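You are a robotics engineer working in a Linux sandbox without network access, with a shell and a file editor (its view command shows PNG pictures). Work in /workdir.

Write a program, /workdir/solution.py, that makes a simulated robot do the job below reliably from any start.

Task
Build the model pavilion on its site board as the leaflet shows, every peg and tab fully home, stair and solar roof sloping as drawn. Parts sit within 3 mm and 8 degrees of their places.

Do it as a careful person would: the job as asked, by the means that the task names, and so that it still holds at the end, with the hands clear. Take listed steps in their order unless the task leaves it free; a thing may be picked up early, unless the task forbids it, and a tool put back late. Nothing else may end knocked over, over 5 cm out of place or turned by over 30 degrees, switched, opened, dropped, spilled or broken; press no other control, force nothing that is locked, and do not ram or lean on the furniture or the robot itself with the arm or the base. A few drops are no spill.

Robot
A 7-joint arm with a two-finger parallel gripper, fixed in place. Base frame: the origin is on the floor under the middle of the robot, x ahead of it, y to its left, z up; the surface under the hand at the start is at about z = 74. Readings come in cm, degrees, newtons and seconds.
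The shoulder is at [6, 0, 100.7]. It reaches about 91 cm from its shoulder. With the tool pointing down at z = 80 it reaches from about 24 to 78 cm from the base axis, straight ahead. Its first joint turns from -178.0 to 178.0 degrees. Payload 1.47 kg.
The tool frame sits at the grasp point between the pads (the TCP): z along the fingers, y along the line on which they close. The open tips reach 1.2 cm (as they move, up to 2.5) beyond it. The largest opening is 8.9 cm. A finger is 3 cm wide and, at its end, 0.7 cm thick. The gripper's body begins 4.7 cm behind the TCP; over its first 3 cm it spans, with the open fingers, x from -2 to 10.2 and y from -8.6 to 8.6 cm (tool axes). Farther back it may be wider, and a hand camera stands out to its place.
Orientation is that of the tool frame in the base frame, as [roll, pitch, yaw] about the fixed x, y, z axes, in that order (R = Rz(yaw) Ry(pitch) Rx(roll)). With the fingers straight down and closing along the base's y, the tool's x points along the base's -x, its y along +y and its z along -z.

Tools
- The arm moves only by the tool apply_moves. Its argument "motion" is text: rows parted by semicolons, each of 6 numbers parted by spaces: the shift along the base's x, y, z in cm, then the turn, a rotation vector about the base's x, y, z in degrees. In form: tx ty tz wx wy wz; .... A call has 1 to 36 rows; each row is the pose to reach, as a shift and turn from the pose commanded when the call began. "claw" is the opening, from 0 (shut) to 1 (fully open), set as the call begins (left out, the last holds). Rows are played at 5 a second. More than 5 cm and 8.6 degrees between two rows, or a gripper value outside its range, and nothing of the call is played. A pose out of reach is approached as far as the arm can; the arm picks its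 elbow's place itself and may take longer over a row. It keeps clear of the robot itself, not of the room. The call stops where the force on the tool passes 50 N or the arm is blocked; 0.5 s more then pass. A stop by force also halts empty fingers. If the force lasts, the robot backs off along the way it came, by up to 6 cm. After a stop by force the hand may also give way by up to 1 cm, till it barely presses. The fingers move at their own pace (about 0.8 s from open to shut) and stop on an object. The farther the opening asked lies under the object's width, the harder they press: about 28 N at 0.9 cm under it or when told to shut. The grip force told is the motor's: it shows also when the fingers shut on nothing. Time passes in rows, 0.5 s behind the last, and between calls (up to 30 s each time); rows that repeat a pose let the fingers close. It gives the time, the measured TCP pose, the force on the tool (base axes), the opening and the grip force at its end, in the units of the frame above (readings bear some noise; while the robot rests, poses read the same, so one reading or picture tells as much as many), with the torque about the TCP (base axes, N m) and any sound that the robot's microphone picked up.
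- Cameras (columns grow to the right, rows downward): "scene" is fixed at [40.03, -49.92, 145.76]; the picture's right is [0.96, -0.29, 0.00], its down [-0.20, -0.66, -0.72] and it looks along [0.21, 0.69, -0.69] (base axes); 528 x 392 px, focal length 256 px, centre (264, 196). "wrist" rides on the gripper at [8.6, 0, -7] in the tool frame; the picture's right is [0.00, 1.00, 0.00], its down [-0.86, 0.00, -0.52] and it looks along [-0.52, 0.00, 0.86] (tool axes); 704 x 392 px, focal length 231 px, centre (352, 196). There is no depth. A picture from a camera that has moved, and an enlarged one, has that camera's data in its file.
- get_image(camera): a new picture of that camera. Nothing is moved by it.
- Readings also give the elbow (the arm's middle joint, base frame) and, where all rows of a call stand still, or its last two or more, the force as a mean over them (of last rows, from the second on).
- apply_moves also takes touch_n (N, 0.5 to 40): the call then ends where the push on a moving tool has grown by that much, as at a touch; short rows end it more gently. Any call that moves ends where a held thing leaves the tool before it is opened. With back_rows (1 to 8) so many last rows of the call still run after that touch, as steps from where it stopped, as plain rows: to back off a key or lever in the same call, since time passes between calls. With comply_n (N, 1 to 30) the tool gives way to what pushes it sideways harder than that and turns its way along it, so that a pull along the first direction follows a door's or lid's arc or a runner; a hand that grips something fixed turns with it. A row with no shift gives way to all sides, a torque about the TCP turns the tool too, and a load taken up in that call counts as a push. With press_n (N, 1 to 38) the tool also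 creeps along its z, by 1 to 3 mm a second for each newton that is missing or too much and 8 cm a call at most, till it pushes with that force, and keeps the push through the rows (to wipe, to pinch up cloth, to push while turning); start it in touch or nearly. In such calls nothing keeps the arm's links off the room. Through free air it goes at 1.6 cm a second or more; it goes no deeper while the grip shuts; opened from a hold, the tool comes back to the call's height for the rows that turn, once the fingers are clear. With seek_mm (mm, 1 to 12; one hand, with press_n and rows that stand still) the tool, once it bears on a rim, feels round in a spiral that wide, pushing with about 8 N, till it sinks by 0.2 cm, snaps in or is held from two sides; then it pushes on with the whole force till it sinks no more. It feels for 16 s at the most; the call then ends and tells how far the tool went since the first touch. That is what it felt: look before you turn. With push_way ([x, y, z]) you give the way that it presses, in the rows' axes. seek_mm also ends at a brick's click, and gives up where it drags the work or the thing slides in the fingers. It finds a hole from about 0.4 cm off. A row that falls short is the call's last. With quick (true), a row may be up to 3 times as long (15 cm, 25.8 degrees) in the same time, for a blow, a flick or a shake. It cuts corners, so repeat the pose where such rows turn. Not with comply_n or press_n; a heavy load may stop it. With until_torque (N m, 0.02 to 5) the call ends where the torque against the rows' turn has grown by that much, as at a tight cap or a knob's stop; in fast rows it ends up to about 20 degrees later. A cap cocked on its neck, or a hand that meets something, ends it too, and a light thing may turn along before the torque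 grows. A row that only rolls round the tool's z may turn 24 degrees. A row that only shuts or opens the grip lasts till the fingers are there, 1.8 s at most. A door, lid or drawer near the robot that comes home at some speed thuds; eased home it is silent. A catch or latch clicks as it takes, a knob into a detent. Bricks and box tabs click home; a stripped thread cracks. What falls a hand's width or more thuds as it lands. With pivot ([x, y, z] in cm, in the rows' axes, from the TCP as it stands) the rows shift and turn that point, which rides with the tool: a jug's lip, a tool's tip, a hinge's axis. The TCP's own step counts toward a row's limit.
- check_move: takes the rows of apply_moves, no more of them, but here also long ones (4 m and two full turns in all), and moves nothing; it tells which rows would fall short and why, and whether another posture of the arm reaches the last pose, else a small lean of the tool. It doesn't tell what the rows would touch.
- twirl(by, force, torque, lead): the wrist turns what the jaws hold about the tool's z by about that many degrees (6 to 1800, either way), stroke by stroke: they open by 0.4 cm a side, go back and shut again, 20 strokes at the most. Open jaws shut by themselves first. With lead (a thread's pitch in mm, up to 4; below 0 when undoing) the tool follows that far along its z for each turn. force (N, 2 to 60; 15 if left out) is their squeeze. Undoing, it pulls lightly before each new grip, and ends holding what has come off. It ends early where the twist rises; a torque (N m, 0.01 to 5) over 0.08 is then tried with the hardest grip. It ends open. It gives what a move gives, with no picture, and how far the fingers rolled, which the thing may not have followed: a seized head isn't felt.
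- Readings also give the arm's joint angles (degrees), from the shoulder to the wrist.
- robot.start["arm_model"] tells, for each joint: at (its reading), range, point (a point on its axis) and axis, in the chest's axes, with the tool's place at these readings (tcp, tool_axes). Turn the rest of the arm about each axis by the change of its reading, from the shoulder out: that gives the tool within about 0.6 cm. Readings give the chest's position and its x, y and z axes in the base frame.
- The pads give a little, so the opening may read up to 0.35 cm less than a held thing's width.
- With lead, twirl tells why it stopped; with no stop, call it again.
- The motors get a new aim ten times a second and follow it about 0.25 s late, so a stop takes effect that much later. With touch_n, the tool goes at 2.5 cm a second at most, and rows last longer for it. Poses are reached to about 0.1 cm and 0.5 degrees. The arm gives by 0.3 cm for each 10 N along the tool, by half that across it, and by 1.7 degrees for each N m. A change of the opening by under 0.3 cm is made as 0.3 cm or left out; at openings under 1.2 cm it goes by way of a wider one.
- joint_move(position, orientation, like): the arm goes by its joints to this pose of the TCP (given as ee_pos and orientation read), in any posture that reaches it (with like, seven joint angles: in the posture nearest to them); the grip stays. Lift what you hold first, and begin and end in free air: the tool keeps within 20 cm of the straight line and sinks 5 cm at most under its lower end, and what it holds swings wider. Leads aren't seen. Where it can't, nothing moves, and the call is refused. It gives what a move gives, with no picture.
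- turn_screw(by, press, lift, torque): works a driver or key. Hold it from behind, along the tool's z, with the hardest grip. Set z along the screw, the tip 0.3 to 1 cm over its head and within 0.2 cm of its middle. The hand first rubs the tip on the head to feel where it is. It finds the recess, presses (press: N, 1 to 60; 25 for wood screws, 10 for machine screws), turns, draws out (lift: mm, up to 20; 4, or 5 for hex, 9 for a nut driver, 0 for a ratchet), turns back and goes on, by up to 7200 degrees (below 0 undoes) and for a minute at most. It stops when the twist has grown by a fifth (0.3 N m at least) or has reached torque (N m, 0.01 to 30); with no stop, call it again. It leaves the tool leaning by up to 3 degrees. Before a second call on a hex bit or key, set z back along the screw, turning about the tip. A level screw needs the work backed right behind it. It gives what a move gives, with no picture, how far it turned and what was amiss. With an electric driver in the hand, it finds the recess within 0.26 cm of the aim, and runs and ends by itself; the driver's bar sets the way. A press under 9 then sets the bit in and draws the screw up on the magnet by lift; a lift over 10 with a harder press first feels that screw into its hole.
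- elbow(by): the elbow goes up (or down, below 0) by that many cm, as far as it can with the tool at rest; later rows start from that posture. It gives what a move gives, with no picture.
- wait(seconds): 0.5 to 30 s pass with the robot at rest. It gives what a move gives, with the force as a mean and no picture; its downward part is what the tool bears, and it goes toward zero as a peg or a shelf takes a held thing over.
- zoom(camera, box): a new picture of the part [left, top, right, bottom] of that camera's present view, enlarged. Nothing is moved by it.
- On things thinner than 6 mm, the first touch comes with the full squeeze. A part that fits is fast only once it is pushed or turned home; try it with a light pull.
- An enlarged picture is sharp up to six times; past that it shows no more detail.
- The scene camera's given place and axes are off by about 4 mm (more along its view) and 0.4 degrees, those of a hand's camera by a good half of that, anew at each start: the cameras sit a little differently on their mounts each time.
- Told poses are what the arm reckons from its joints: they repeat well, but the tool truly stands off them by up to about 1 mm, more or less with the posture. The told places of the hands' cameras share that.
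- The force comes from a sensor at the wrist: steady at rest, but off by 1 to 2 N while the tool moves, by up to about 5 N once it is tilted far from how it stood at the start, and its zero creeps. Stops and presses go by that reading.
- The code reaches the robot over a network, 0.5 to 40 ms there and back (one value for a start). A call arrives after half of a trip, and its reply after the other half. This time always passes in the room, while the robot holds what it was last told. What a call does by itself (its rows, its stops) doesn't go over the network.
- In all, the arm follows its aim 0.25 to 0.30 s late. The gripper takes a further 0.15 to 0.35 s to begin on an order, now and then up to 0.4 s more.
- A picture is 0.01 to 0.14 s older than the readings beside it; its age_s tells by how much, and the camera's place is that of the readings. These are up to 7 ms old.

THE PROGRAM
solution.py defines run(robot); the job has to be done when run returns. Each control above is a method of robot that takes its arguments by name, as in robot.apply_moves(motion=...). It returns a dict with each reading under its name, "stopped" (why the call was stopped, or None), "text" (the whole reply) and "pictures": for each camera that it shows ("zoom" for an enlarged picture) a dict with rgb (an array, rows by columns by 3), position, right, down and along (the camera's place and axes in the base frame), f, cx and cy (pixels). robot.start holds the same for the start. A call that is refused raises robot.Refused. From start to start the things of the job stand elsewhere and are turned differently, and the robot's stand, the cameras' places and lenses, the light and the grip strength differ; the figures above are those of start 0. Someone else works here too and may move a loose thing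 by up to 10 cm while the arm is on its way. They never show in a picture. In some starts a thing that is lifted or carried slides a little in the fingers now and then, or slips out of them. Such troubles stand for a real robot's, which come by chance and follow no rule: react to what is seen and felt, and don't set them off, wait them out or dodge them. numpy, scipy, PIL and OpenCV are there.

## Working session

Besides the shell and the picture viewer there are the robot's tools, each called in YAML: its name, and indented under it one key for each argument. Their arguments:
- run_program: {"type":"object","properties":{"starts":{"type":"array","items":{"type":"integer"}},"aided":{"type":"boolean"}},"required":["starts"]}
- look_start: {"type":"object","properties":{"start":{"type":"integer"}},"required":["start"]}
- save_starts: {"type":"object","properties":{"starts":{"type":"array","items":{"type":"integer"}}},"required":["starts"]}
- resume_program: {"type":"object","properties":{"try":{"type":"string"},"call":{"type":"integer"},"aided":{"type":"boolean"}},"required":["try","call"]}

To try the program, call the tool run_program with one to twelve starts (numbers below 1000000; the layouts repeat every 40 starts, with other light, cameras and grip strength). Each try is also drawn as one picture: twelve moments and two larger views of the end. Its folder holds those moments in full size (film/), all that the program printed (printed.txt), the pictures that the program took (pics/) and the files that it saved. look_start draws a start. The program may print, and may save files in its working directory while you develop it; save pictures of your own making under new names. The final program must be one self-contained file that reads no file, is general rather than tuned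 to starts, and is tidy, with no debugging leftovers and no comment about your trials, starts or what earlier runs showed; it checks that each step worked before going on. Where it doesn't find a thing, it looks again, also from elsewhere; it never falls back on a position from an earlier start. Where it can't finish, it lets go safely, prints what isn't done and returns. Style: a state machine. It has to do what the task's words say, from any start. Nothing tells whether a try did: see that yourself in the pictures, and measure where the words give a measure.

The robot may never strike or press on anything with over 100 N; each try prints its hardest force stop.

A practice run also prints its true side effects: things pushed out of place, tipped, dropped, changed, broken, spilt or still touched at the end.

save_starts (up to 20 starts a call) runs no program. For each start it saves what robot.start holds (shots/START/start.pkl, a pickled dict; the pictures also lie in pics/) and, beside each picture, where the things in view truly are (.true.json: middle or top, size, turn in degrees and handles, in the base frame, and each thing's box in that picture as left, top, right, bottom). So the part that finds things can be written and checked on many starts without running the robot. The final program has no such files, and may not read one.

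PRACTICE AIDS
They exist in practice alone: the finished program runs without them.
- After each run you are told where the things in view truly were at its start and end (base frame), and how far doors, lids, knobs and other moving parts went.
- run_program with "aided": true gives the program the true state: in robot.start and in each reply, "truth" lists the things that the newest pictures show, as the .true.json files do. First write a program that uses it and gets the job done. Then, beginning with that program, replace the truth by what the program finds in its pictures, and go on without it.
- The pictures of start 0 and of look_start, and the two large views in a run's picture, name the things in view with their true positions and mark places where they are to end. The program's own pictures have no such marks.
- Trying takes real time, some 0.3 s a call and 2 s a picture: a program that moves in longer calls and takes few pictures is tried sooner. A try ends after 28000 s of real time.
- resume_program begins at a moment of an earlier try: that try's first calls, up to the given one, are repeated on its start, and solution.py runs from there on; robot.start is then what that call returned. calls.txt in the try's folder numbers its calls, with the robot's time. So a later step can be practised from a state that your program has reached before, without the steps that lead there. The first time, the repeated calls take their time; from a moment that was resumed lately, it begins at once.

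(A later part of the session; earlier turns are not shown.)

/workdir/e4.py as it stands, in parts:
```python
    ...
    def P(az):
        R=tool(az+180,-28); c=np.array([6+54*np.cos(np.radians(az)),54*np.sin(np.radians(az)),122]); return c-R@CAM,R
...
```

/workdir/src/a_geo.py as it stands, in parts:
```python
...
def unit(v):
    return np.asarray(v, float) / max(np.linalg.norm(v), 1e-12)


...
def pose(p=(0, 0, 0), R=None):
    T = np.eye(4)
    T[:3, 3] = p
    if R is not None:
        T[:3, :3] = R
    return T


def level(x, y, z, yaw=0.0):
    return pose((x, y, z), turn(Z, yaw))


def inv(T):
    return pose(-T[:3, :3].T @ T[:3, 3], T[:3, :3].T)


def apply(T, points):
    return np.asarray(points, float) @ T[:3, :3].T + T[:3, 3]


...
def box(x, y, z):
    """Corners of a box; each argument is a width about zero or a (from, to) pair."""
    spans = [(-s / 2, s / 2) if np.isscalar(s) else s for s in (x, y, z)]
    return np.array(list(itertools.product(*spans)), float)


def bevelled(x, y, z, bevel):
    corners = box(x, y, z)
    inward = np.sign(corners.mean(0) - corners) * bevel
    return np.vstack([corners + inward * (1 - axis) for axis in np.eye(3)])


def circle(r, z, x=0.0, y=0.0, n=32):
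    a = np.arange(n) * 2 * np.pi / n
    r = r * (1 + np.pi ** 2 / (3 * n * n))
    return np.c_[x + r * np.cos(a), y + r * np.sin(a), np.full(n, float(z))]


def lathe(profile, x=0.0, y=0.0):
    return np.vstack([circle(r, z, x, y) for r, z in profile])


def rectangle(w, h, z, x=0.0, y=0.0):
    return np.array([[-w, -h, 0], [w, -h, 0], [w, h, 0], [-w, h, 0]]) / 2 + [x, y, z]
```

View /workdir/tmp/a.png

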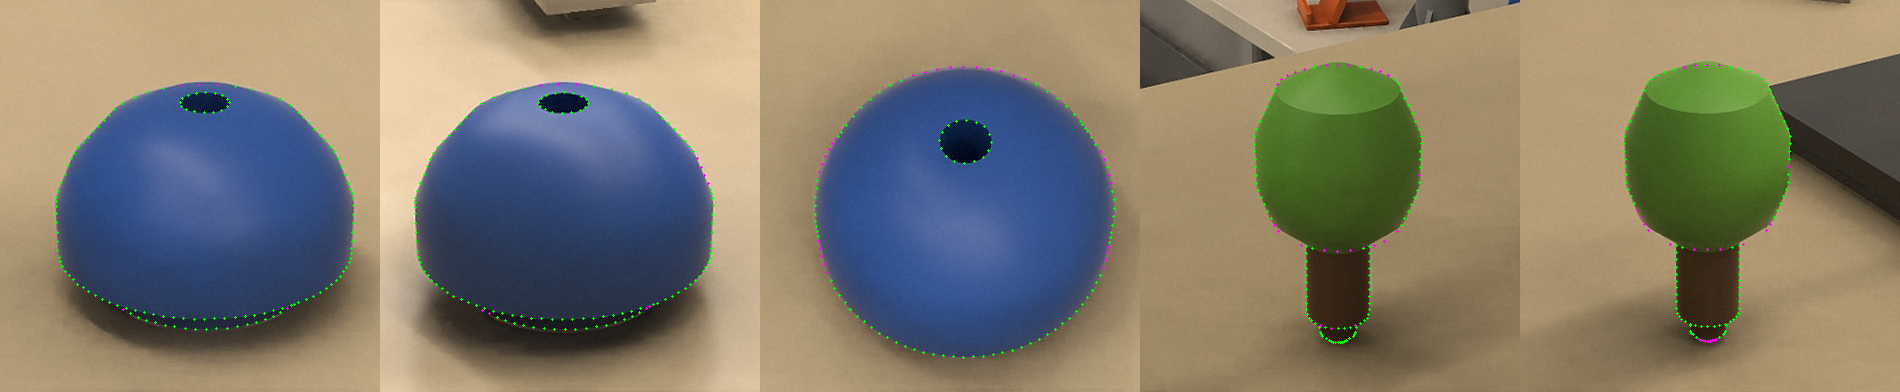

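```bash
cd /workdir; cat > src/0_head.py <<'EOF'
"""Builds the model pavilion of the leaflet on its site board.

Every part is a solid model that is found by its colour and measured by fitting its edges in pictures
of the hand's camera. A state machine then takes the parts in the leaflet's order: look, plan a grasp
that also suits the seat, pick, measure the part in the fingers, measure the seat, insert by touch,
let go and check. Lengths are in cm, angles in degrees unless said otherwise.
"""
import itertools
from dataclasses import dataclass, field

import cv2
import numpy as np
from scipy.ndimage import gaussian_filter1d
from scipy.optimize import least_squares
from scipy.spatial import ConvexHull
from scipy.spatial.transform import Rotation

EOF
cat >> src/a_geo.py <<'EOF'


def upright_patch(w, z0, z1, y):
    return np.array([[-w / 2, y, z0], [w / 2, y, z0], [w / 2, y, z1], [-w / 2, y, z1]])


def along_edge(a, b, spacing):
    n = max(1, int(np.linalg.norm(b - a) / spacing))
    return a + np.outer((np.arange(n) + 0.5) / n, b - a)


class Solid:
    """A convex body of one colour."""

    def __init__(self, colour, points):
        self.hull = ConvexHull(points)
        self.colour = colour
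        self.points = self.hull.points[self.hull.vertices]
        self.planes = np.unique(self.hull.equations.round(5), axis=0)

    def edges(self):
        """Both ends and both face normals of each edge."""
        normals = self.hull.equations[:, :3]
        for face, neighbours in enumerate(self.hull.neighbors):
            for corner, other in enumerate(neighbours):
                if other > face and normals[face] @ normals[other] < 0.99999:
                    a, b = self.hull.points[np.delete(self.hull.simplices[face], corner)]
                    yield a, b, normals[face], normals[other]

    def depth(self, points):
        return -(points @ self.planes[:, :3].T + self.planes[:, 3]).max(1)

    def hides(self, points, eye, grow):
        """Which of the points the body, grown by that much, hides from the eye."""
        start = points @ self.planes[:, :3].T + self.planes[:, 3] - grow
        rate = (eye - points) @ self.planes[:, :3].T
        cross = -start / np.where(np.abs(rate) < 1e-9, 1e-9, rate)
        enter = np.where(rate <= -1e-9, cross, 0).max(1)
        leave = np.where(rate > -1e-9, cross, 1).min(1)
        return np.maximum(enter, 0) < np.minimum(leave, 1)


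class Shape:
    """Convex solids with marks on them: (colour, outline, normal) of holes and painted patches."""

    def __init__(self, solids, marks=(), spacing=0.15):
        self.solids = [Solid(colour, points) for colour, points in solids]
        self.marks = list(marks)
        self.points = np.vstack([s.points for s in self.solids])
        self.middle = (self.points.min(0) + self.points.max(0)) / 2
        self.radius = np.linalg.norm(self.points - self.middle, axis=1).max()
        self.blocks = np.array([(s.points.min(0), s.points.max(0)) for s in self.solids])
        self.spacing = spacing
        self._samples = None

    @property
    def samples(self):
        """Points along all edges; the rows hold the point, its tangent and the two face normals."""
        if self._samples is None:
            rows = []
            for solid in self.solids:
                own = np.array([(p, unit(b - a), n1, n2) for a, b, n1, n2 in solid.edges()
                                for p in along_edge(a, b, self.spacing)])
                for other in self.solids:
                    if other is not solid:
                        own = own[other.depth(own[:, 0]) < -0.005]
                rows += list(own)
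            for _, outline, normal in self.marks:
                for a, b in zip(outline, np.roll(outline, -1, 0)):
                    rows += [(p, unit(b - a), normal, normal) for p in along_edge(a, b, min(self.spacing, 0.2))]
            self._samples = np.array(rows)
        return self._samples

    def outline(self, eye):
        """The samples that show as edges from the eye: silhouettes, sharp creases and marks."""
        s = self.samples
        view = eye - s[:, 0]
        view /= np.linalg.norm(view, axis=1)[:, None]
        facing = np.einsum('ni,nki->nk', view, s[:, 2:])
        bend = (s[:, 2] * s[:, 3]).sum(1)
        sharp = (bend < 0.5) | (bend > 0.999999)
        s = s[(facing[:, 0] * facing[:, 1] < 0) | (sharp & (facing.min(1) > 0.12))]
        for solid in self.solids:
            s = s[~solid.hides(s[:, 0], eye, -0.01)]
        return s[:, 0], s[:, 1]

    def rests(self, slack=0.25):
        """Directions that can point down when the shape lies on a flat top."""
        volumes = [s.hull.volume for s in self.solids]
        centre = np.average([s.points.mean(0) for s in self.solids], 0, volumes)
        hull = ConvexHull(self.points)
        found = []
        for plane in np.unique(hull.equations.round(4), axis=0):
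            face = self.points[np.abs(self.points @ plane[:3] + plane[3]) < 0.002]
            across = np.linalg.svd(plane[None, :3])[2][1:]
            flat = cv2.convexHull(((face - centre) @ across.T).astype(np.float32))
            if cv2.pointPolygonTest(flat, (0.0, 0.0), True) > -slack:
                found.append(unit(plane[:3]))
        return found

EOF
cat > src/b_kit.py <<'EOF'

# ---------------------------------------------------------------- the kit
PEG = 0.55      # length of pegs and tabs
LEAD = 0.12     # their chamfer
STOREY = 4.4
SLAB = 0.6
RACK_TOP = 1.0
BOARD_TOP = 1.8
COLUMNS = [(x, y) for y in (4.0, -4.0) for x in (-6.4, 6.4)]
WALLS = [(1.8, 4.0), (-1.8, -4.0)]
TREES = [(13.5, -7.0), (-6.0, -8.5), (5.0, -8.5)]
STAIR = (8.95, 1.2)
DOME_X, SOLAR_X, RING_TOP, DOME_TOP = -2.0, 3.5, 1.8, 2.45


def peg(r=0.35, z=0.0, way=-1, length=PEG):
    return lathe([(r, z), (r, z + way * (length - LEAD)), (r - LEAD, z + way * length)])


def tab(w, h, z=0.0, way=-1):
    return np.vstack([rectangle(w, h, z), rectangle(w, h, z + way * (PEG - LEAD)),
                      rectangle(w - 2 * LEAD, h - 2 * LEAD, z + way * PEG)])


def hole(x, y, z=0.0):
    return 'hole', circle(0.39, z, x, y, 14), Z


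def slot(w, h, x, y, z=0.0):
    return 'hole', rectangle(w + 0.09, h + 0.09, z, x, y), Z


def doors(z):
    return [('dark', upright_patch(1.24, z + 0.1, z + 2.86, side * 1.32), side * Y) for side in (1, -1)]


def solar_shape():
    slope = 0.8 / 3.6
    wedge = box(2.4, 3.6, (0, 1))
    wedge[:, 2] *= 1.3 + slope * wedge[:, 1]
    panel = rectangle(2.12, 3.16, 0)
    panel[:, 2] = 1.335 + slope * panel[:, 1]
    return Shape([('white', wedge), ('white', tab(1.0, 2.0))], [('blue', panel, unit([0, -slope, 1]))], 0.1)


def end_wall_shape():
    window = circle(1.1, 0, n=24)[:, [2, 0, 1]] + [0, 0, STOREY / 2]
    solids = [box(0.6, 5.6, (0, STOREY)), tab(0.6, 2.8), tab(0.6, 2.8, STOREY, 1)]
    return Shape([('yellow', s) for s in solids], [('hole', window + side * 0.3 * X, side * X) for side in (1, -1)], 0.1)


def board_shape():
    paving = [(-10.19, -6.19), (0.3, -6.19), (0.3, -10.69), (2.7, -10.69), (2.7, -6.19), (10.19, -6.19),
              (10.19, 6.19), (-10.19, 6.19)]
    marks = [('cream', np.c_[paving, np.zeros(8)], Z), slot(1.6, 1.6, 0, 0), slot(1.0, 2.8, *STAIR)]
    marks += [hole(*p) for p in COLUMNS + TREES] + [slot(2.8, 0.6, *p) for p in WALLS]
    return Shape([('green', box((-10.49, 15.49), (-10.69, 7.69), (-0.6, 0))),
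                  ('brown', box((-10.9, 15.9), (-11.1, 8.1), (-BOARD_TOP, -0.6)))], marks, 0.4)


def floor_shape():
    marks = [hole(*p, SLAB) for p in COLUMNS] + doors(SLAB)
    marks += [slot(0.6, 2.8, x, 0, SLAB) for x in (6.4, -6.4)] + [slot(4.0, 0.6, 0, y, SLAB) for y in (4, -4)]
    return Shape([('white', box(15.6, 10.4, (0, SLAB))), ('grey', bevelled(2.6, 2.6, (0.5, 4.98), 0.08))], marks, 0.25)


def roof_shape():
    ring = lathe([(2.3, SLAB), (2.3, RING_TOP - 0.06), (2.24, RING_TOP)], DOME_X)
    marks = [('grey', circle(1.74, RING_TOP, DOME_X), Z), slot(1.0, 2.0, SOLAR_X, 0, SLAB)]
    marks += [slot(0.6, 2.8, x, 0, SLAB) for x in (6.4, -6.4)]
    return Shape([('grey', box(15.6, 10.4, (0, SLAB))), ('white', ring)], marks, 0.25)


def rack_shape(marks):
    return Shape([('dark', box(21, 16, (-RACK_TOP, 0)))], marks, 0.4)


def tree_shape(crown):
    return Shape([('green', lathe(crown)), ('brown', lathe([(0.6, 0), (0.6, crown[0][1])])), ('brown', peg())],
                 spacing=0.1)


@dataclass(eq=False)
class Kind:
    """A kind of thing. Its frame is that of the finished model, at the face that it sits on.

    turns: how many turns about z leave it the same (0: round); flips: whether it is the same upside down.
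    grips: boxes whose two faces across the named axis suit the pads.
    """
    name: str
    shape: Shape
    colour: str
    turns: int = 1
    grips: tuple = ()
    flips: bool = False


CORE = Kind('lift core', Shape([('grey', bevelled(2.6, 2.6, (0, 4.38), 0.08)), ('grey', tab(1.6, 1.6))], doors(0), 0.1),
            'grey', 2, ((0, box(2.6, 2.4, (0.2, 4.3))), (1, box(2.4, 2.6, (0.2, 4.3)))))
WALL = Kind('orange wall', Shape([('orange', bevelled(4.81, 0.6, (0, 4.37), 0.05)), ('orange', tab(2.8, 0.6))], (), 0.1),
            'orange', 2, ((1, box(4.6, 0.6, (0.2, 4.3))), (0, box(4.8, 0.6, (0.2, 4.3)))))
COLUMN = Kind('column', Shape([('white', lathe([(0.6, 0), (0.6, STOREY)])), ('white', peg()),
                               ('white', peg(z=STOREY, way=1))], spacing=0.1),
              'white', 0, ((1, box(0, 1.2, (0.1, 4.4))),), True)
FLOOR = Kind('upper floor', floor_shape(), 'white', 2, ((0, box(2.6, 2.4, (1, 4.9))), (1, box(2.4, 2.6, (1, 4.9)))))
END_WALL = Kind('yellow end wall', end_wall_shape(), 'yellow', 2,
                ((0, box(0.6, 5.4, (0.2, 4.9))), (1, box(0.6, 5.6, (0.1, 4.3)))), True)
SCREEN = Kind('window screen', Shape([('teal', box(9.0, 0.6, (0, 4.32))), ('teal', tab(4.0, 0.6))], (), 0.12), 'teal', 2,
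              ((1, box(8.8, 0.6, (0.2, 4.3))), (2, box((2.2, 4.4), 0.6, (0, 4.32))),
               (2, box((-4.4, -2.2), 0.6, (0, 4.32)))))
ROOF = Kind('roof', roof_shape(), 'grey', 1, ((0, box((DOME_X - 2.3, DOME_X + 2.3), 0, (SLAB, RING_TOP))),))
SOLAR = Kind('solar roof', solar_shape(), 'blue', 1, ((0, box(2.4, 3.4, (0, 1.2))), (1, box(2.2, 3.6, (0, 0.9)))))
DOME = Kind('dome', Shape([('blue', lathe([(2.3, 0), (2.3, 0.85), (2.06, 1.43), (1.48, 2.12), (0.39, DOME_TOP)])),
                           ('blue', peg(1.7, length=0.64))], [hole(0, 0, DOME_TOP + 0.01)]),
            'blue', 0, ((1, box(0, 4.6, (0, 0.85))),))
LANTERN = Kind('lantern', Shape([('gold', lathe([(0.65, 0), (0.65, 1.2)])), ('gold', lathe([(0.75, 1.2), (0.1, 1.9)])),
                                 ('gold', peg())], spacing=0.06), 'gold', 0, ((1, box(0, 1.5, (0.3, 1.3))),))
STAIRS = Kind('stair', Shape([('red', box(1.78, (-2.8 + 0.7 * i, 2.8), (0.624 * i, 0.624 * (i + 1)))) for i in range(8)]
                             + [('red', tab(1.0, 2.8))], spacing=0.1), 'red', 1,
              tuple((1, box(1.7, (-2.8 + 0.7 * i, 2.8), (0.624 * i, 0.624 * (i + 1)))) for i in (7, 6, 5, 4))
              + ((0, box(1.78, (0, 2.7), (0.2, 3.6))),))
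ROUND_TREE = Kind('round tree', tree_shape([(1.18, 2.0), (1.48, 2.75), (1.5, 3.68), (1.1, 4.62), (0.05, 5.0)]),
                  'green', 0, ((1, box(0, 3.0, (2.7, 3.7))),))
POINTED_TREE = Kind('pointed tree', tree_shape([(1.2, 1.58), (1.2, 2.52), (0.82, 4.09), (0.1, 6.4)]),
                    'green', 0, ((1, box(0, 2.4, (1.6, 2.6))),))
BOARD = Kind('site board', board_shape(), 'green')
RACK_A = Kind('rack of walls and columns',
              rack_shape([hole(x, 5.2) for x in (-7.6, -2.75, 2.15)] + [slot(1.6, 1.6, 7.0, 5.1)]), 'dark')
RACK_B = Kind('rack of screens and end walls',
              rack_shape([slot(1.0, 2.8, 1.5, 3.5), slot(1.0, 2.0, 7.0, 3.5), hole(6.0, -4.5)]), 'dark')
RACKED = {RACK_A: [(WALL, -6.5, 0.0), (WALL, 0.7, 0.0)] + [(COLUMN, x, -5.5) for x in (-7.5, -2.5, 2.5, 7.5)],
          RACK_B: [(END_WALL, -7.9, 3.5), (END_WALL, -3.4, 3.5), (SCREEN, -4.5, -2.2), (SCREEN, -4.5, -6.2)]}

EOF
cat > dev.py <<'EOF'
import glob,pickle,json,sys,time
for _f in sorted(glob.glob('/workdir/src/*.py')): exec(compile(open(_f).read(),_f,'exec'))
np.set_printoptions(suppress=True,precision=3,linewidth=200)
NAMES={'grey lift core':CORE,'white column':COLUMN,'orange wall':WALL,'yellow end wall':END_WALL,'teal window screen':SCREEN,'round tree':ROUND_TREE,'pointed tree':POINTED_TREE,'red stair':STAIRS,'solar roof':SOLAR,'gold lantern':LANTERN,'white upper floor':FLOOR,'grey roof':ROOF,'blue dome':DOME,'model site board':BOARD}
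def truth(s):
    out={}
    for c in ('scene','wrist'):
        for x in json.load(open(f'/workdir/shots/{s}/pics/000_{c}.true.json'))['things']: out[(x['name'],tuple(x['centre']))]=x
    return list(out.values())
def tpose(x):
    k=NAMES[x['name']]; T=level(*x['centre'],x['yaw']); return k,T@pose(-k.shape.middle)
EOF
cat > c1.py <<'EOF'
exec(open('dev.py').read())
import collections
S=collections.defaultdict(list)
def cam(P): return pose(P['position'],np.c_[P['right'],P['down'],P['along']])
def pr(P,W): q=apply(inv(cam(P)),W); return q[:,:2]/q[:,2:]*P['f']+[P['cx'],P['cy']]
def do(s,P,things):
    rgb=P['rgb'].astype(np.float32); h,w=rgb.shape[:2]; lab=np.zeros((h,w),np.uint8); names=[None]
    items=[]
    for k,T in things:
        for so in k.shape.solids: items.append((np.linalg.norm(apply(T,so.points.mean(0))-P['position'])+(50 if k is BOARD else 0)+(3 if so.hull.volume>80 else 0)+(5 if so.colour=='brown' else 0),k,T,so))
    for d,k,T,so in sorted(items,key=lambda t:-t[0]):
        uv=pr(P,apply(T,so.points))
        if abs(uv).max()>3000: continue
        names.append(k.name+':'+so.colour); cv2.fillConvexPoly(lab,cv2.convexHull(np.round(uv-.5).astype(np.int32)),len(names)-1)
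        if so is k.shape.solids[0]:
            for c,o,n in k.shape.marks:
                if (T[:3,:3]@n)@(P['position']-apply(T,o[0]))>0:
                    names.append(k.name+':'+c); cv2.fillPoly(lab,[np.round(pr(P,apply(T,o))-.5).astype(np.int32)],len(names)-1)
    B=[T for k,T in things if k is BOARD][0]
    ring=np.array([[2.5+a*15.5,-1.5+b*11.5,-1.8] for a in np.linspace(-1,1,30) for b in(-1,1)]+[[2.5+b*15.5,-1.5+a*11.5,-1.8] for a in np.linspace(-1,1,30) for b in(-1,1)])
    uv=pr(P,apply(B,ring)).astype(int); uv=uv[(uv>=0).all(1)&(uv<[w,h]).all(1)]; px=rgb[uv[:,1],uv[:,0]]; px=px[(px[:,0]>px[:,2]*1.15)&(px[:,1]>90)&(px[:,0]>px[:,1])]
    if len(px)<15: return
    t=np.median(px,0); S['table'].append(t)
    for i,n in enumerate(names):
        if i==0: continue
        m=cv2.erode((lab==i).astype(np.uint8),np.ones((3,3),np.uint8))>0; m&=rgb.max(2)>45
        m[int(h*.58):]=False
        if m.sum()>12: S[n].append(np.median(rgb[m],0)/t*[180,160,125])
for s in range(20):
    st=pickle.load(open(f'shots/{s}/start.pkl','rb')); th=[tpose(x) for x in truth(s) if not x['tilt']]
    do(s,st['pictures']['wrist'],th)
    try:
        for d in pickle.load(open(f'runs/007_start{s}/sv.pkl','rb'))['log']: do(s,d['full'],th)
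    except FileNotFoundError: pass
for n,v in sorted(S.items()):
    v=np.array(v,np.float32); hsv=cv2.cvtColor(v[None]/255,cv2.COLOR_RGB2HSV)[0]; hsv[:,0]=(hsv[:,0]+30)%360-30
    print(f'{n:26s}',len(v),np.median(v,0).round(),'H',np.percentile(hsv[:,0],[5,50,95]).round(),'S',np.percentile(hsv[:,1],[5,50,95]).round(2),'V',np.percentile(hsv[:,2],[5,50,95]).round(2))
print([(k.name,len(k.shape.samples),len(k.shape.rests())) for k in NAMES.values()])
EOF
python3 c1.py
```

```text
Traceback (most recent call last):
  File "/workdir/c1.py", line 30, in <module>
    st=pickle.load(open(f'shots/{s}/start.pkl','rb')); th=[tpose(x) for x in truth(s) if not x['tilt']]
                                                           ~~~~~^^^
  File "<string>", line 11, in tpose
KeyError: 'model parts holder'
```

```bash
cd /workdir; grep -ho '"name": "model parts holder"[^}]*' shots/*/pics/*.true.json | head -3; grep -ho '"name": "[^"]*"' shots/*/pics/*.true.json | sort | uniq -c; sed -i "s/    return list(out.values())/    return [x for x in out.values() if x['name'] in NAMES]/" dev.py; python3 c1.py
```

```text
"name": "model parts holder", "centre": [60.9, 6.8, 74.5], "size": [21.0, 16.0, 1.0], "yaw": -44.0, "tilt": 0, "foot_top_z": [74.0, 75.0], "box": [292, 253, 351, 292]
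"name": "model parts holder", "centre": [60.9, 6.8, 74.5], "size": [21.0, 16.0, 1.0], "yaw": -44.0, "tilt": 0, "foot_top_z": [74.0, 75.0], "box": [172, 132, 323, 256]
      2 "name": "blue dome"
      8 "name": "gold lantern"
     40 "name": "grey lift core"
      6 "name": "grey roof"
      2 "name": "model parts holder"
     40 "name": "model site board"
     80 "name": "orange wall"
     40 "name": "pointed tree"
     40 "name": "red stair"
     76 "name": "round tree"
      8 "name": "solar roof"
     80 "name": "teal window screen"
    130 "name": "white column"
      8 "name": "white upper floor"
     80 "name": "yellow end wall"
column:white               62 [161. 150. 135.] H [30. 37. 41.] S [0.11 0.15 0.2 ] V [0.41 0.63 0.85]
lantern:gold               9 [146. 114.  59.] H [36. 37. 38.] S [0.56 0.62 0.67] V [0.34 0.57 0.68]
lift core:dark             6 [64. 58. 49.] H [33. 37. 45.] S [0.13 0.22 0.3 ] V [0.22 0.25 0.34]
lift core:grey             20 [128. 126. 119.] H [34. 40. 49.] S [0.06 0.09 0.2 ] V [0.37 0.5  0.61]
orange wall:orange         35 [139.  65.  35.] H [16. 19. 21.] S [0.65 0.77 0.87] V [0.42 0.54 0.81]
pointed tree:brown         5 [58. 42. 24.] H [29. 31. 84.] S [0.46 0.58 0.6 ] V [0.22 0.23 0.28]
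pointed tree:green         20 [50. 86. 46.] H [ 92. 110. 121.] S [0.4  0.47 0.49] V [0.27 0.34 0.36]
roof:grey                  6 [131. 129. 124.] H [32. 43. 45.] S [0.04 0.05 0.08] V [0.51 0.51 0.55]
roof:hole                  12 [115. 103.  84.] H [36. 38. 45.] S [0.12 0.26 0.29] V [0.28 0.45 0.63]
roof:white                 5 [104.  99.  92.] H [36. 39. 42.] S [0.11 0.13 0.14] V [0.38 0.41 0.5 ]
round tree:brown           12 [63. 44. 26.] H [27. 29. 34.] S [0.47 0.58 0.6 ] V [0.22 0.25 0.32]
round tree:green           33 [ 93. 136.  50.] H [89. 90. 92.] S [0.59 0.63 0.66] V [0.47 0.53 0.58]
site board:brown           27 [126. 103.  71.] H [31. 35. 41.] S [0.4  0.45 0.53] V [0.34 0.5  0.6 ]
site board:cream           31 [193. 180. 155.] H [37. 40. 42.] S [0.18 0.19 0.21] V [0.72 0.76 0.79]
site board:green           32 [132. 153.  89.] H [77. 81. 83.] S [0.38 0.42 0.45] V [0.57 0.6  0.64]
site board:hole            101 [108.  90.  64.] H [31. 35. 79.] S [0.19 0.42 0.48] V [0.27 0.42 0.73]
solar roof:blue            5 [63. 65. 93.] H [232. 234. 311.] S [0.06 0.24 0.39] V [0.33 0.37 0.56]
solar roof:white           4 [113. 103.  85.] H [26. 38. 40.] S [0.06 0.25 0.27] V [0.39 0.44 0.49]
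stair:red                  108 [137.  39.  38.] H [-1.  1.  7.] S [0.53 0.72 0.88] V [0.37 0.54 0.72]
table                      40 [168. 151. 118.] H [36. 40. 44.] S [0.25 0.3  0.35] V [0.57 0.66 0.73]
upper floor:grey           5 [114. 111. 101.] H [37. 45. 52.] S [0.09 0.11 0.13] V [0.39 0.45 0.49]
upper floor:hole           17 [94. 84. 69.] H [35. 39. 43.] S [0.18 0.25 0.31] V [0.29 0.37 0.61]
upper floor:white          5 [202. 192. 173.] H [34. 40. 41.] S [0.12 0.14 0.15] V [0.77 0.79 0.8 ]
window screen:teal         36 [53. 90. 85.] H [167. 174. 177.] S [0.26 0.41 0.5 ] V [0.24 0.35 0.65]
yellow end wall:hole       22 [103.  86.  47.] H [30. 39. 45.] S [0.17 0.51 0.82] V [0.29 0.41 0.6 ]
yellow end wall:yellow     84 [158. 117.  39.] H [38. 41. 43.] S [0.59 0.77 0.96] V [0.35 0.62 0.91]
[('lift core', 1040, 10), ('column', 1920, 34), ('orange wall', 916, 12), ('yellow end wall', 692, 6), ('window screen', 558, 6), ('round tree', 2400, 130), ('pointed tree', 2496, 34), ('stair', 763, 6), ('solar roof', 526, 10), ('lantern', 1632, 98), ('upper floor', 932, 6), ('roof', 774, 6), ('dome', 1294, 130), ('site board', 1294, 6)]
```

```bash
cd /workdir; cat > lf.py <<'EOF'
exec(open('dev.py').read())
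# leaflet corners by hand from two views
D=pickle.load(open('runs/007_start8/sv.pkl','rb'))['log']
st=pickle.load(open('shots/8/start.pkl','rb'))
def ray(P,u,v): return P['position'],unit(P['along']+P['right']*(u-P['cx'])/P['f']+P['down']*(v-P['cy'])/P['f'])
def tri(*rs):
    A=sum(np.eye(3)-np.outer(d,d) for o,d in rs); b=sum((np.eye(3)-np.outer(d,d))@o for o,d in rs); return np.linalg.solve(A,b)
def pl(r,z): return r[0]+r[1]*(z-r[0][2])/r[1][2]
k=1.1
BL=tri(ray(D[2]['full'],(758-640)*k,138*k),ray(D[3]['full'],(1587-1280)*k,69*k)); BR=tri(ray(D[2]['full'],(931-640)*k,79*k),ray(D[3]['full'],(1763-1280)*k,123*k))
print(BL,BR,np.linalg.norm(BL-BR))
st=pickle.load(open('shots/1/start.pkl','rb'))
W=st['pictures']['wrist']; P=json.load(open('runs/003_start1/pics/010_zoom.json')); P={a:np.array(b) for a,b in P.items()}
bl=pl(ray(W,417,225),74.1); br=pl(ray(W,216,225),74.1); print(bl,br,np.linalg.norm(bl-br))
n=unit(bl-br); 
r=ray(P,79,892-784); t=(bl-r[0])@n/(r[1]@n); tl=r[0]+t*r[1]; print(tl,tl-bl,np.linalg.norm(tl-bl),np.degrees(np.arctan2(np.linalg.norm((tl-bl)[:2]),(tl-bl)[2])))
print(pl(ray(P,89,1075-784),74)-bl, pl(ray(P,163,1168-784),74)-bl)
EOF
python3 lf.py
```

```text
[41.408 67.275 73.344] [70.09  36.802 73.553] 41.84901619959172
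[67.657 19.406 74.1  ] [ 67.493 -22.679  74.1  ] 42.08470407539991
[ 79.463  19.359 101.206] [11.806 -0.046 27.106] 29.565915362633877 23.535485271948293
[17.688 -0.831 -0.1  ] [-0.883 -0.809 -0.1  ]
```

```bash
cd /workdir && ls -la . src runs && cat src/0_head.py src/a_geo.py
```

```text
.:
total 112
drwxr-xr-x  8 agent agent 4096 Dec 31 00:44 .
drwxr-xr-x 22 root  root  4096 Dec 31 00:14 ..
-rw-r--r--  1 agent agent 8150 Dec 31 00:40 ba.py
-rw-r--r--  1 agent agent  513 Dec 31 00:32 ba0.py
-rw-r--r--  1 agent agent 3842 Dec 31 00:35 ba1.py
-rw-r--r--  1 agent agent 2556 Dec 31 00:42 c1.py
-rw-r--r--  1 agent agent  856 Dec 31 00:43 dev.py
-rw-r--r--  1 agent agent  404 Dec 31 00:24 e1.py
-rw-r--r--  1 agent agent 1446 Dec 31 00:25 e2.py
-rw-r--r--  1 agent agent 1462 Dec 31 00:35 e3.py
-rw-r--r--  1 agent agent  683 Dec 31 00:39 e4.py
-rw-r--r--  1 agent agent 1021 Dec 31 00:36 g1.py
-rw-r--r--  1 agent agent  572 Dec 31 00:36 g2.py
-rw-r--r--  1 agent agent 1189 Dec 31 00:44 lf.py
-rw-r--r--  1 agent agent 1443 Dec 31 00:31 meas.py
-rwxr-xr-x  1 agent agent   41 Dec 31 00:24 mk.sh
-rw-r--r--  1 agent agent  729 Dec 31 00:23 mont.py
drwxr-xr-x  2 agent agent 4096 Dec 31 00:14 pics
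drwxr-xr-x 11 agent agent 4096 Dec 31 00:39 runs
drwxr-xr-x 22 agent agent 4096 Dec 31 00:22 shots
-rw-r--r--  1 agent agent 4664 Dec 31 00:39 solution.py
drwxr-xr-x  2 agent agent 4096 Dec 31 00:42 src
drwxr-xr-x  3 agent agent 4096 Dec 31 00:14 start0
-rw-r--r--  1 agent agent  533 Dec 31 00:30 sv.py
drwxr-xr-x  2 agent agent 4096 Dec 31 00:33 tmp
-rw-r--r--  1 agent agent 3981 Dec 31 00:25 xlib.py

runs:
total 44
drwxr-xr-x 11 agent agent 4096 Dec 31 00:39 .
drwxr-xr-x  8 agent agent 4096 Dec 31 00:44 ..
drwxr-xr-x  3 agent agent 4096 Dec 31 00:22 002_start1
drwxr-xr-x  4 agent agent 4096 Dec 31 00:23 003_start1
drwxr-xr-x  4 agent agent 4096 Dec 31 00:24 004_start1
drwxr-xr-x  4 agent agent 4096 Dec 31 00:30 005_start1
drwxr-xr-x  4 agent agent 4096 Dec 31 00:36 006_start1
drwxr-xr-x  4 agent agent 4096 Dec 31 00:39 007_start0
drwxr-xr-x  4 agent agent 4096 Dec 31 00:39 007_start19
drwxr-xr-x  4 agent agent 4096 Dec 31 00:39 007_start4
drwxr-xr-x  4 agent agent 4096 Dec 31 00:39 007_start8

src:
total 28
drwxr-xr-x 2 agent agent 4096 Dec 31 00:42 .
drwxr-xr-x 8 agent agent 4096 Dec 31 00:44 ..
-rw-r--r-- 1 agent agent  707 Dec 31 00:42 0_head.py
-rw-r--r-- 1 agent agent 6758 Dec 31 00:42 a_geo.py
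-rw-r--r-- 1 agent agent 6734 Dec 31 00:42 b_kit.py
"""Builds the model pavilion of the leaflet on its site board.

Every part is a solid model that is found by its colour and measured by fitting its edges in pictures
of the hand's camera. A state machine then takes the parts in the leaflet's order: look, plan a grasp
that also suits the seat, pick, measure the part in the fingers, measure the seat, insert by touch,
let go and check. Lengths are in cm, angles in degrees unless said otherwise.
"""
import itertools
from dataclasses import dataclass, field

import cv2
import numpy as np
from scipy.ndimage import gaussian_filter1d
from scipy.optimize import least_squares
from scipy.spatial import ConvexHull
from scipy.spatial.transform import Rotation

# ---------------------------------------------------------------- poses
X, Y, Z = np.eye(3)


def unit(v):
    return np.asarray(v, float) / max(np.linalg.norm(v), 1e-12)


def turn(axis, degrees):
    return Rotation.from_rotvec(unit(axis) * np.radians(degrees)).as_matrix()


def pose(p=(0, 0, 0), R=None):
    T = np.eye(4)
    T[:3, 3] = p
    if R is not None:
        T[:3, :3] = R
    return T


def level(x, y, z, yaw=0.0):
    return pose((x, y, z), turn(Z, yaw))


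def inv(T):
    return pose(-T[:3, :3].T @ T[:3, 3], T[:3, :3].T)


def apply(T, points):
    return np.asarray(points, float) @ T[:3, :3].T + T[:3, 3]


def shifted(T, by):
    return pose(T[:3, 3] + by, T[:3, :3])


def rotvec(R):
    return Rotation.from_matrix(R).as_rotvec()


def nudged(T, d):
    """T shifted by d[:3] and turned about its own origin by d[3:] (radians), in the outer axes."""
    return pose(T[:3, 3] + d[:3], Rotation.from_rotvec(d[3:]).as_matrix() @ T[:3, :3])


def offset(T, T0):
    """The nudge that takes T0 to T."""
    return np.r_[T[:3, 3] - T0[:3, 3], rotvec(T[:3, :3] @ T0[:3, :3].T)]


def yaw_of(T):
    return np.degrees(np.arctan2(T[1, 0] - T[0, 1], T[0, 0] + T[1, 1]))


def tilt_of(T):
    return np.degrees(np.arccos(np.clip(T[2, 2], -1, 1)))


def wrap(degrees, period=360.0):
    return (degrees + period / 2) % period - period / 2


# ---------------------------------------------------------------- shapes
def box(x, y, z):
    """Corners of a box; each argument is a width about zero or a (from, to) pair."""
    spans = [(-s / 2, s / 2) if np.isscalar(s) else s for s in (x, y, z)]
    return np.array(list(itertools.product(*spans)), float)


def bevelled(x, y, z, bevel):
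    corners = box(x, y, z)
    inward = np.sign(corners.mean(0) - corners) * bevel
    return np.vstack([corners + inward * (1 - axis) for axis in np.eye(3)])


def circle(r, z, x=0.0, y=0.0, n=32):
    a = np.arange(n) * 2 * np.pi / n
    r = r * (1 + np.pi ** 2 / (3 * n * n))
    return np.c_[x + r * np.cos(a), y + r * np.sin(a), np.full(n, float(z))]


def lathe(profile, x=0.0, y=0.0):
    return np.vstack([circle(r, z, x, y) for r, z in profile])


def rectangle(w, h, z, x=0.0, y=0.0):
    return np.array([[-w, -h, 0], [w, -h, 0], [w, h, 0], [-w, h, 0]]) / 2 + [x, y, z]


def upright_patch(w, z0, z1, y):
    return np.array([[-w / 2, y, z0], [w / 2, y, z0], [w / 2, y, z1], [-w / 2, y, z1]])


def along_edge(a, b, spacing):
    n = max(1, int(np.linalg.norm(b - a) / spacing))
    return a + np.outer((np.arange(n) + 0.5) / n, b - a)


class Solid:
    """A convex body of one colour."""

    def __init__(self, colour, points):
        self.hull = ConvexHull(points)
        self.colour = colour
        self.points = self.hull.points[self.hull.vertices]
        self.planes = np.unique(self.hull.equations.round(5), axis=0)

    def edges(self):
        """Both ends and both face normals of each edge."""
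        normals = self.hull.equations[:, :3]
        for face, neighbours in enumerate(self.hull.neighbors):
            for corner, other in enumerate(neighbours):
                if other > face and normals[face] @ normals[other] < 0.99999:
                    a, b = self.hull.points[np.delete(self.hull.simplices[face], corner)]
                    yield a, b, normals[face], normals[other]

    def depth(self, points):
        return -(points @ self.planes[:, :3].T + self.planes[:, 3]).max(1)

    def hides(self, points, eye, grow):
        """Which of the points the body, grown by that much, hides from the eye."""
        start = points @ self.planes[:, :3].T + self.planes[:, 3] - grow
        rate = (eye - points) @ self.planes[:, :3].T
        cross = -start / np.where(np.abs(rate) < 1e-9, 1e-9, rate)
        enter = np.where(rate <= -1e-9, cross, 0).max(1)
        leave = np.where(rate > -1e-9, cross, 1).min(1)
        return np.maximum(enter, 0) < np.minimum(leave, 1)


class Shape:
    """Convex solids with marks on them: (colour, outline, normal) of holes and painted patches."""

    def __init__(self, solids, marks=(), spacing=0.15):
        self.solids = [Solid(colour, points) for colour, points in solids]
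        self.marks = list(marks)
        self.points = np.vstack([s.points for s in self.solids])
        self.middle = (self.points.min(0) + self.points.max(0)) / 2
        self.radius = np.linalg.norm(self.points - self.middle, axis=1).max()
        self.blocks = np.array([(s.points.min(0), s.points.max(0)) for s in self.solids])
        self.spacing = spacing
        self._samples = None

    @property
    def samples(self):
        """Points along all edges; the rows hold the point, its tangent and the two face normals."""
        if self._samples is None:
            rows = []
            for solid in self.solids:
                own = np.array([(p, unit(b - a), n1, n2) for a, b, n1, n2 in solid.edges()
                                for p in along_edge(a, b, self.spacing)])
                for other in self.solids:
                    if other is not solid:
                        own = own[other.depth(own[:, 0]) < -0.005]
                rows += list(own)
            for _, outline, normal in self.marks:
                for a, b in zip(outline, np.roll(outline, -1, 0)):
                    rows += [(p, unit(b - a), normal, normal) for p in along_edge(a, b, min(self.spacing, 0.2))]
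            self._samples = np.array(rows)
        return self._samples

    def outline(self, eye):
        """The samples that show as edges from the eye: silhouettes, sharp creases and marks."""
        s = self.samples
        view = eye - s[:, 0]
        view /= np.linalg.norm(view, axis=1)[:, None]
        facing = np.einsum('ni,nki->nk', view, s[:, 2:])
        bend = (s[:, 2] * s[:, 3]).sum(1)
        sharp = (bend < 0.5) | (bend > 0.999999)
        s = s[(facing[:, 0] * facing[:, 1] < 0) | (sharp & (facing.min(1) > 0.12))]
        for solid in self.solids:
            s = s[~solid.hides(s[:, 0], eye, -0.01)]
        return s[:, 0], s[:, 1]

    def rests(self, slack=0.25):
        """Directions that can point down when the shape lies on a flat top."""
        volumes = [s.hull.volume for s in self.solids]
        centre = np.average([s.points.mean(0) for s in self.solids], 0, volumes)
        hull = ConvexHull(self.points)
        found = []
        for plane in np.unique(hull.equations.round(4), axis=0):
            face = self.points[np.abs(self.points @ plane[:3] + plane[3]) < 0.002]
            across = np.linalg.svd(plane[None, :3])[2][1:]
            flat = cv2.convexHull(((face - centre) @ across.T).astype(np.float32))
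            if cv2.pointPolygonTest(flat, (0.0, 0.0), True) > -slack:
                found.append(unit(plane[:3]))
        return found
```

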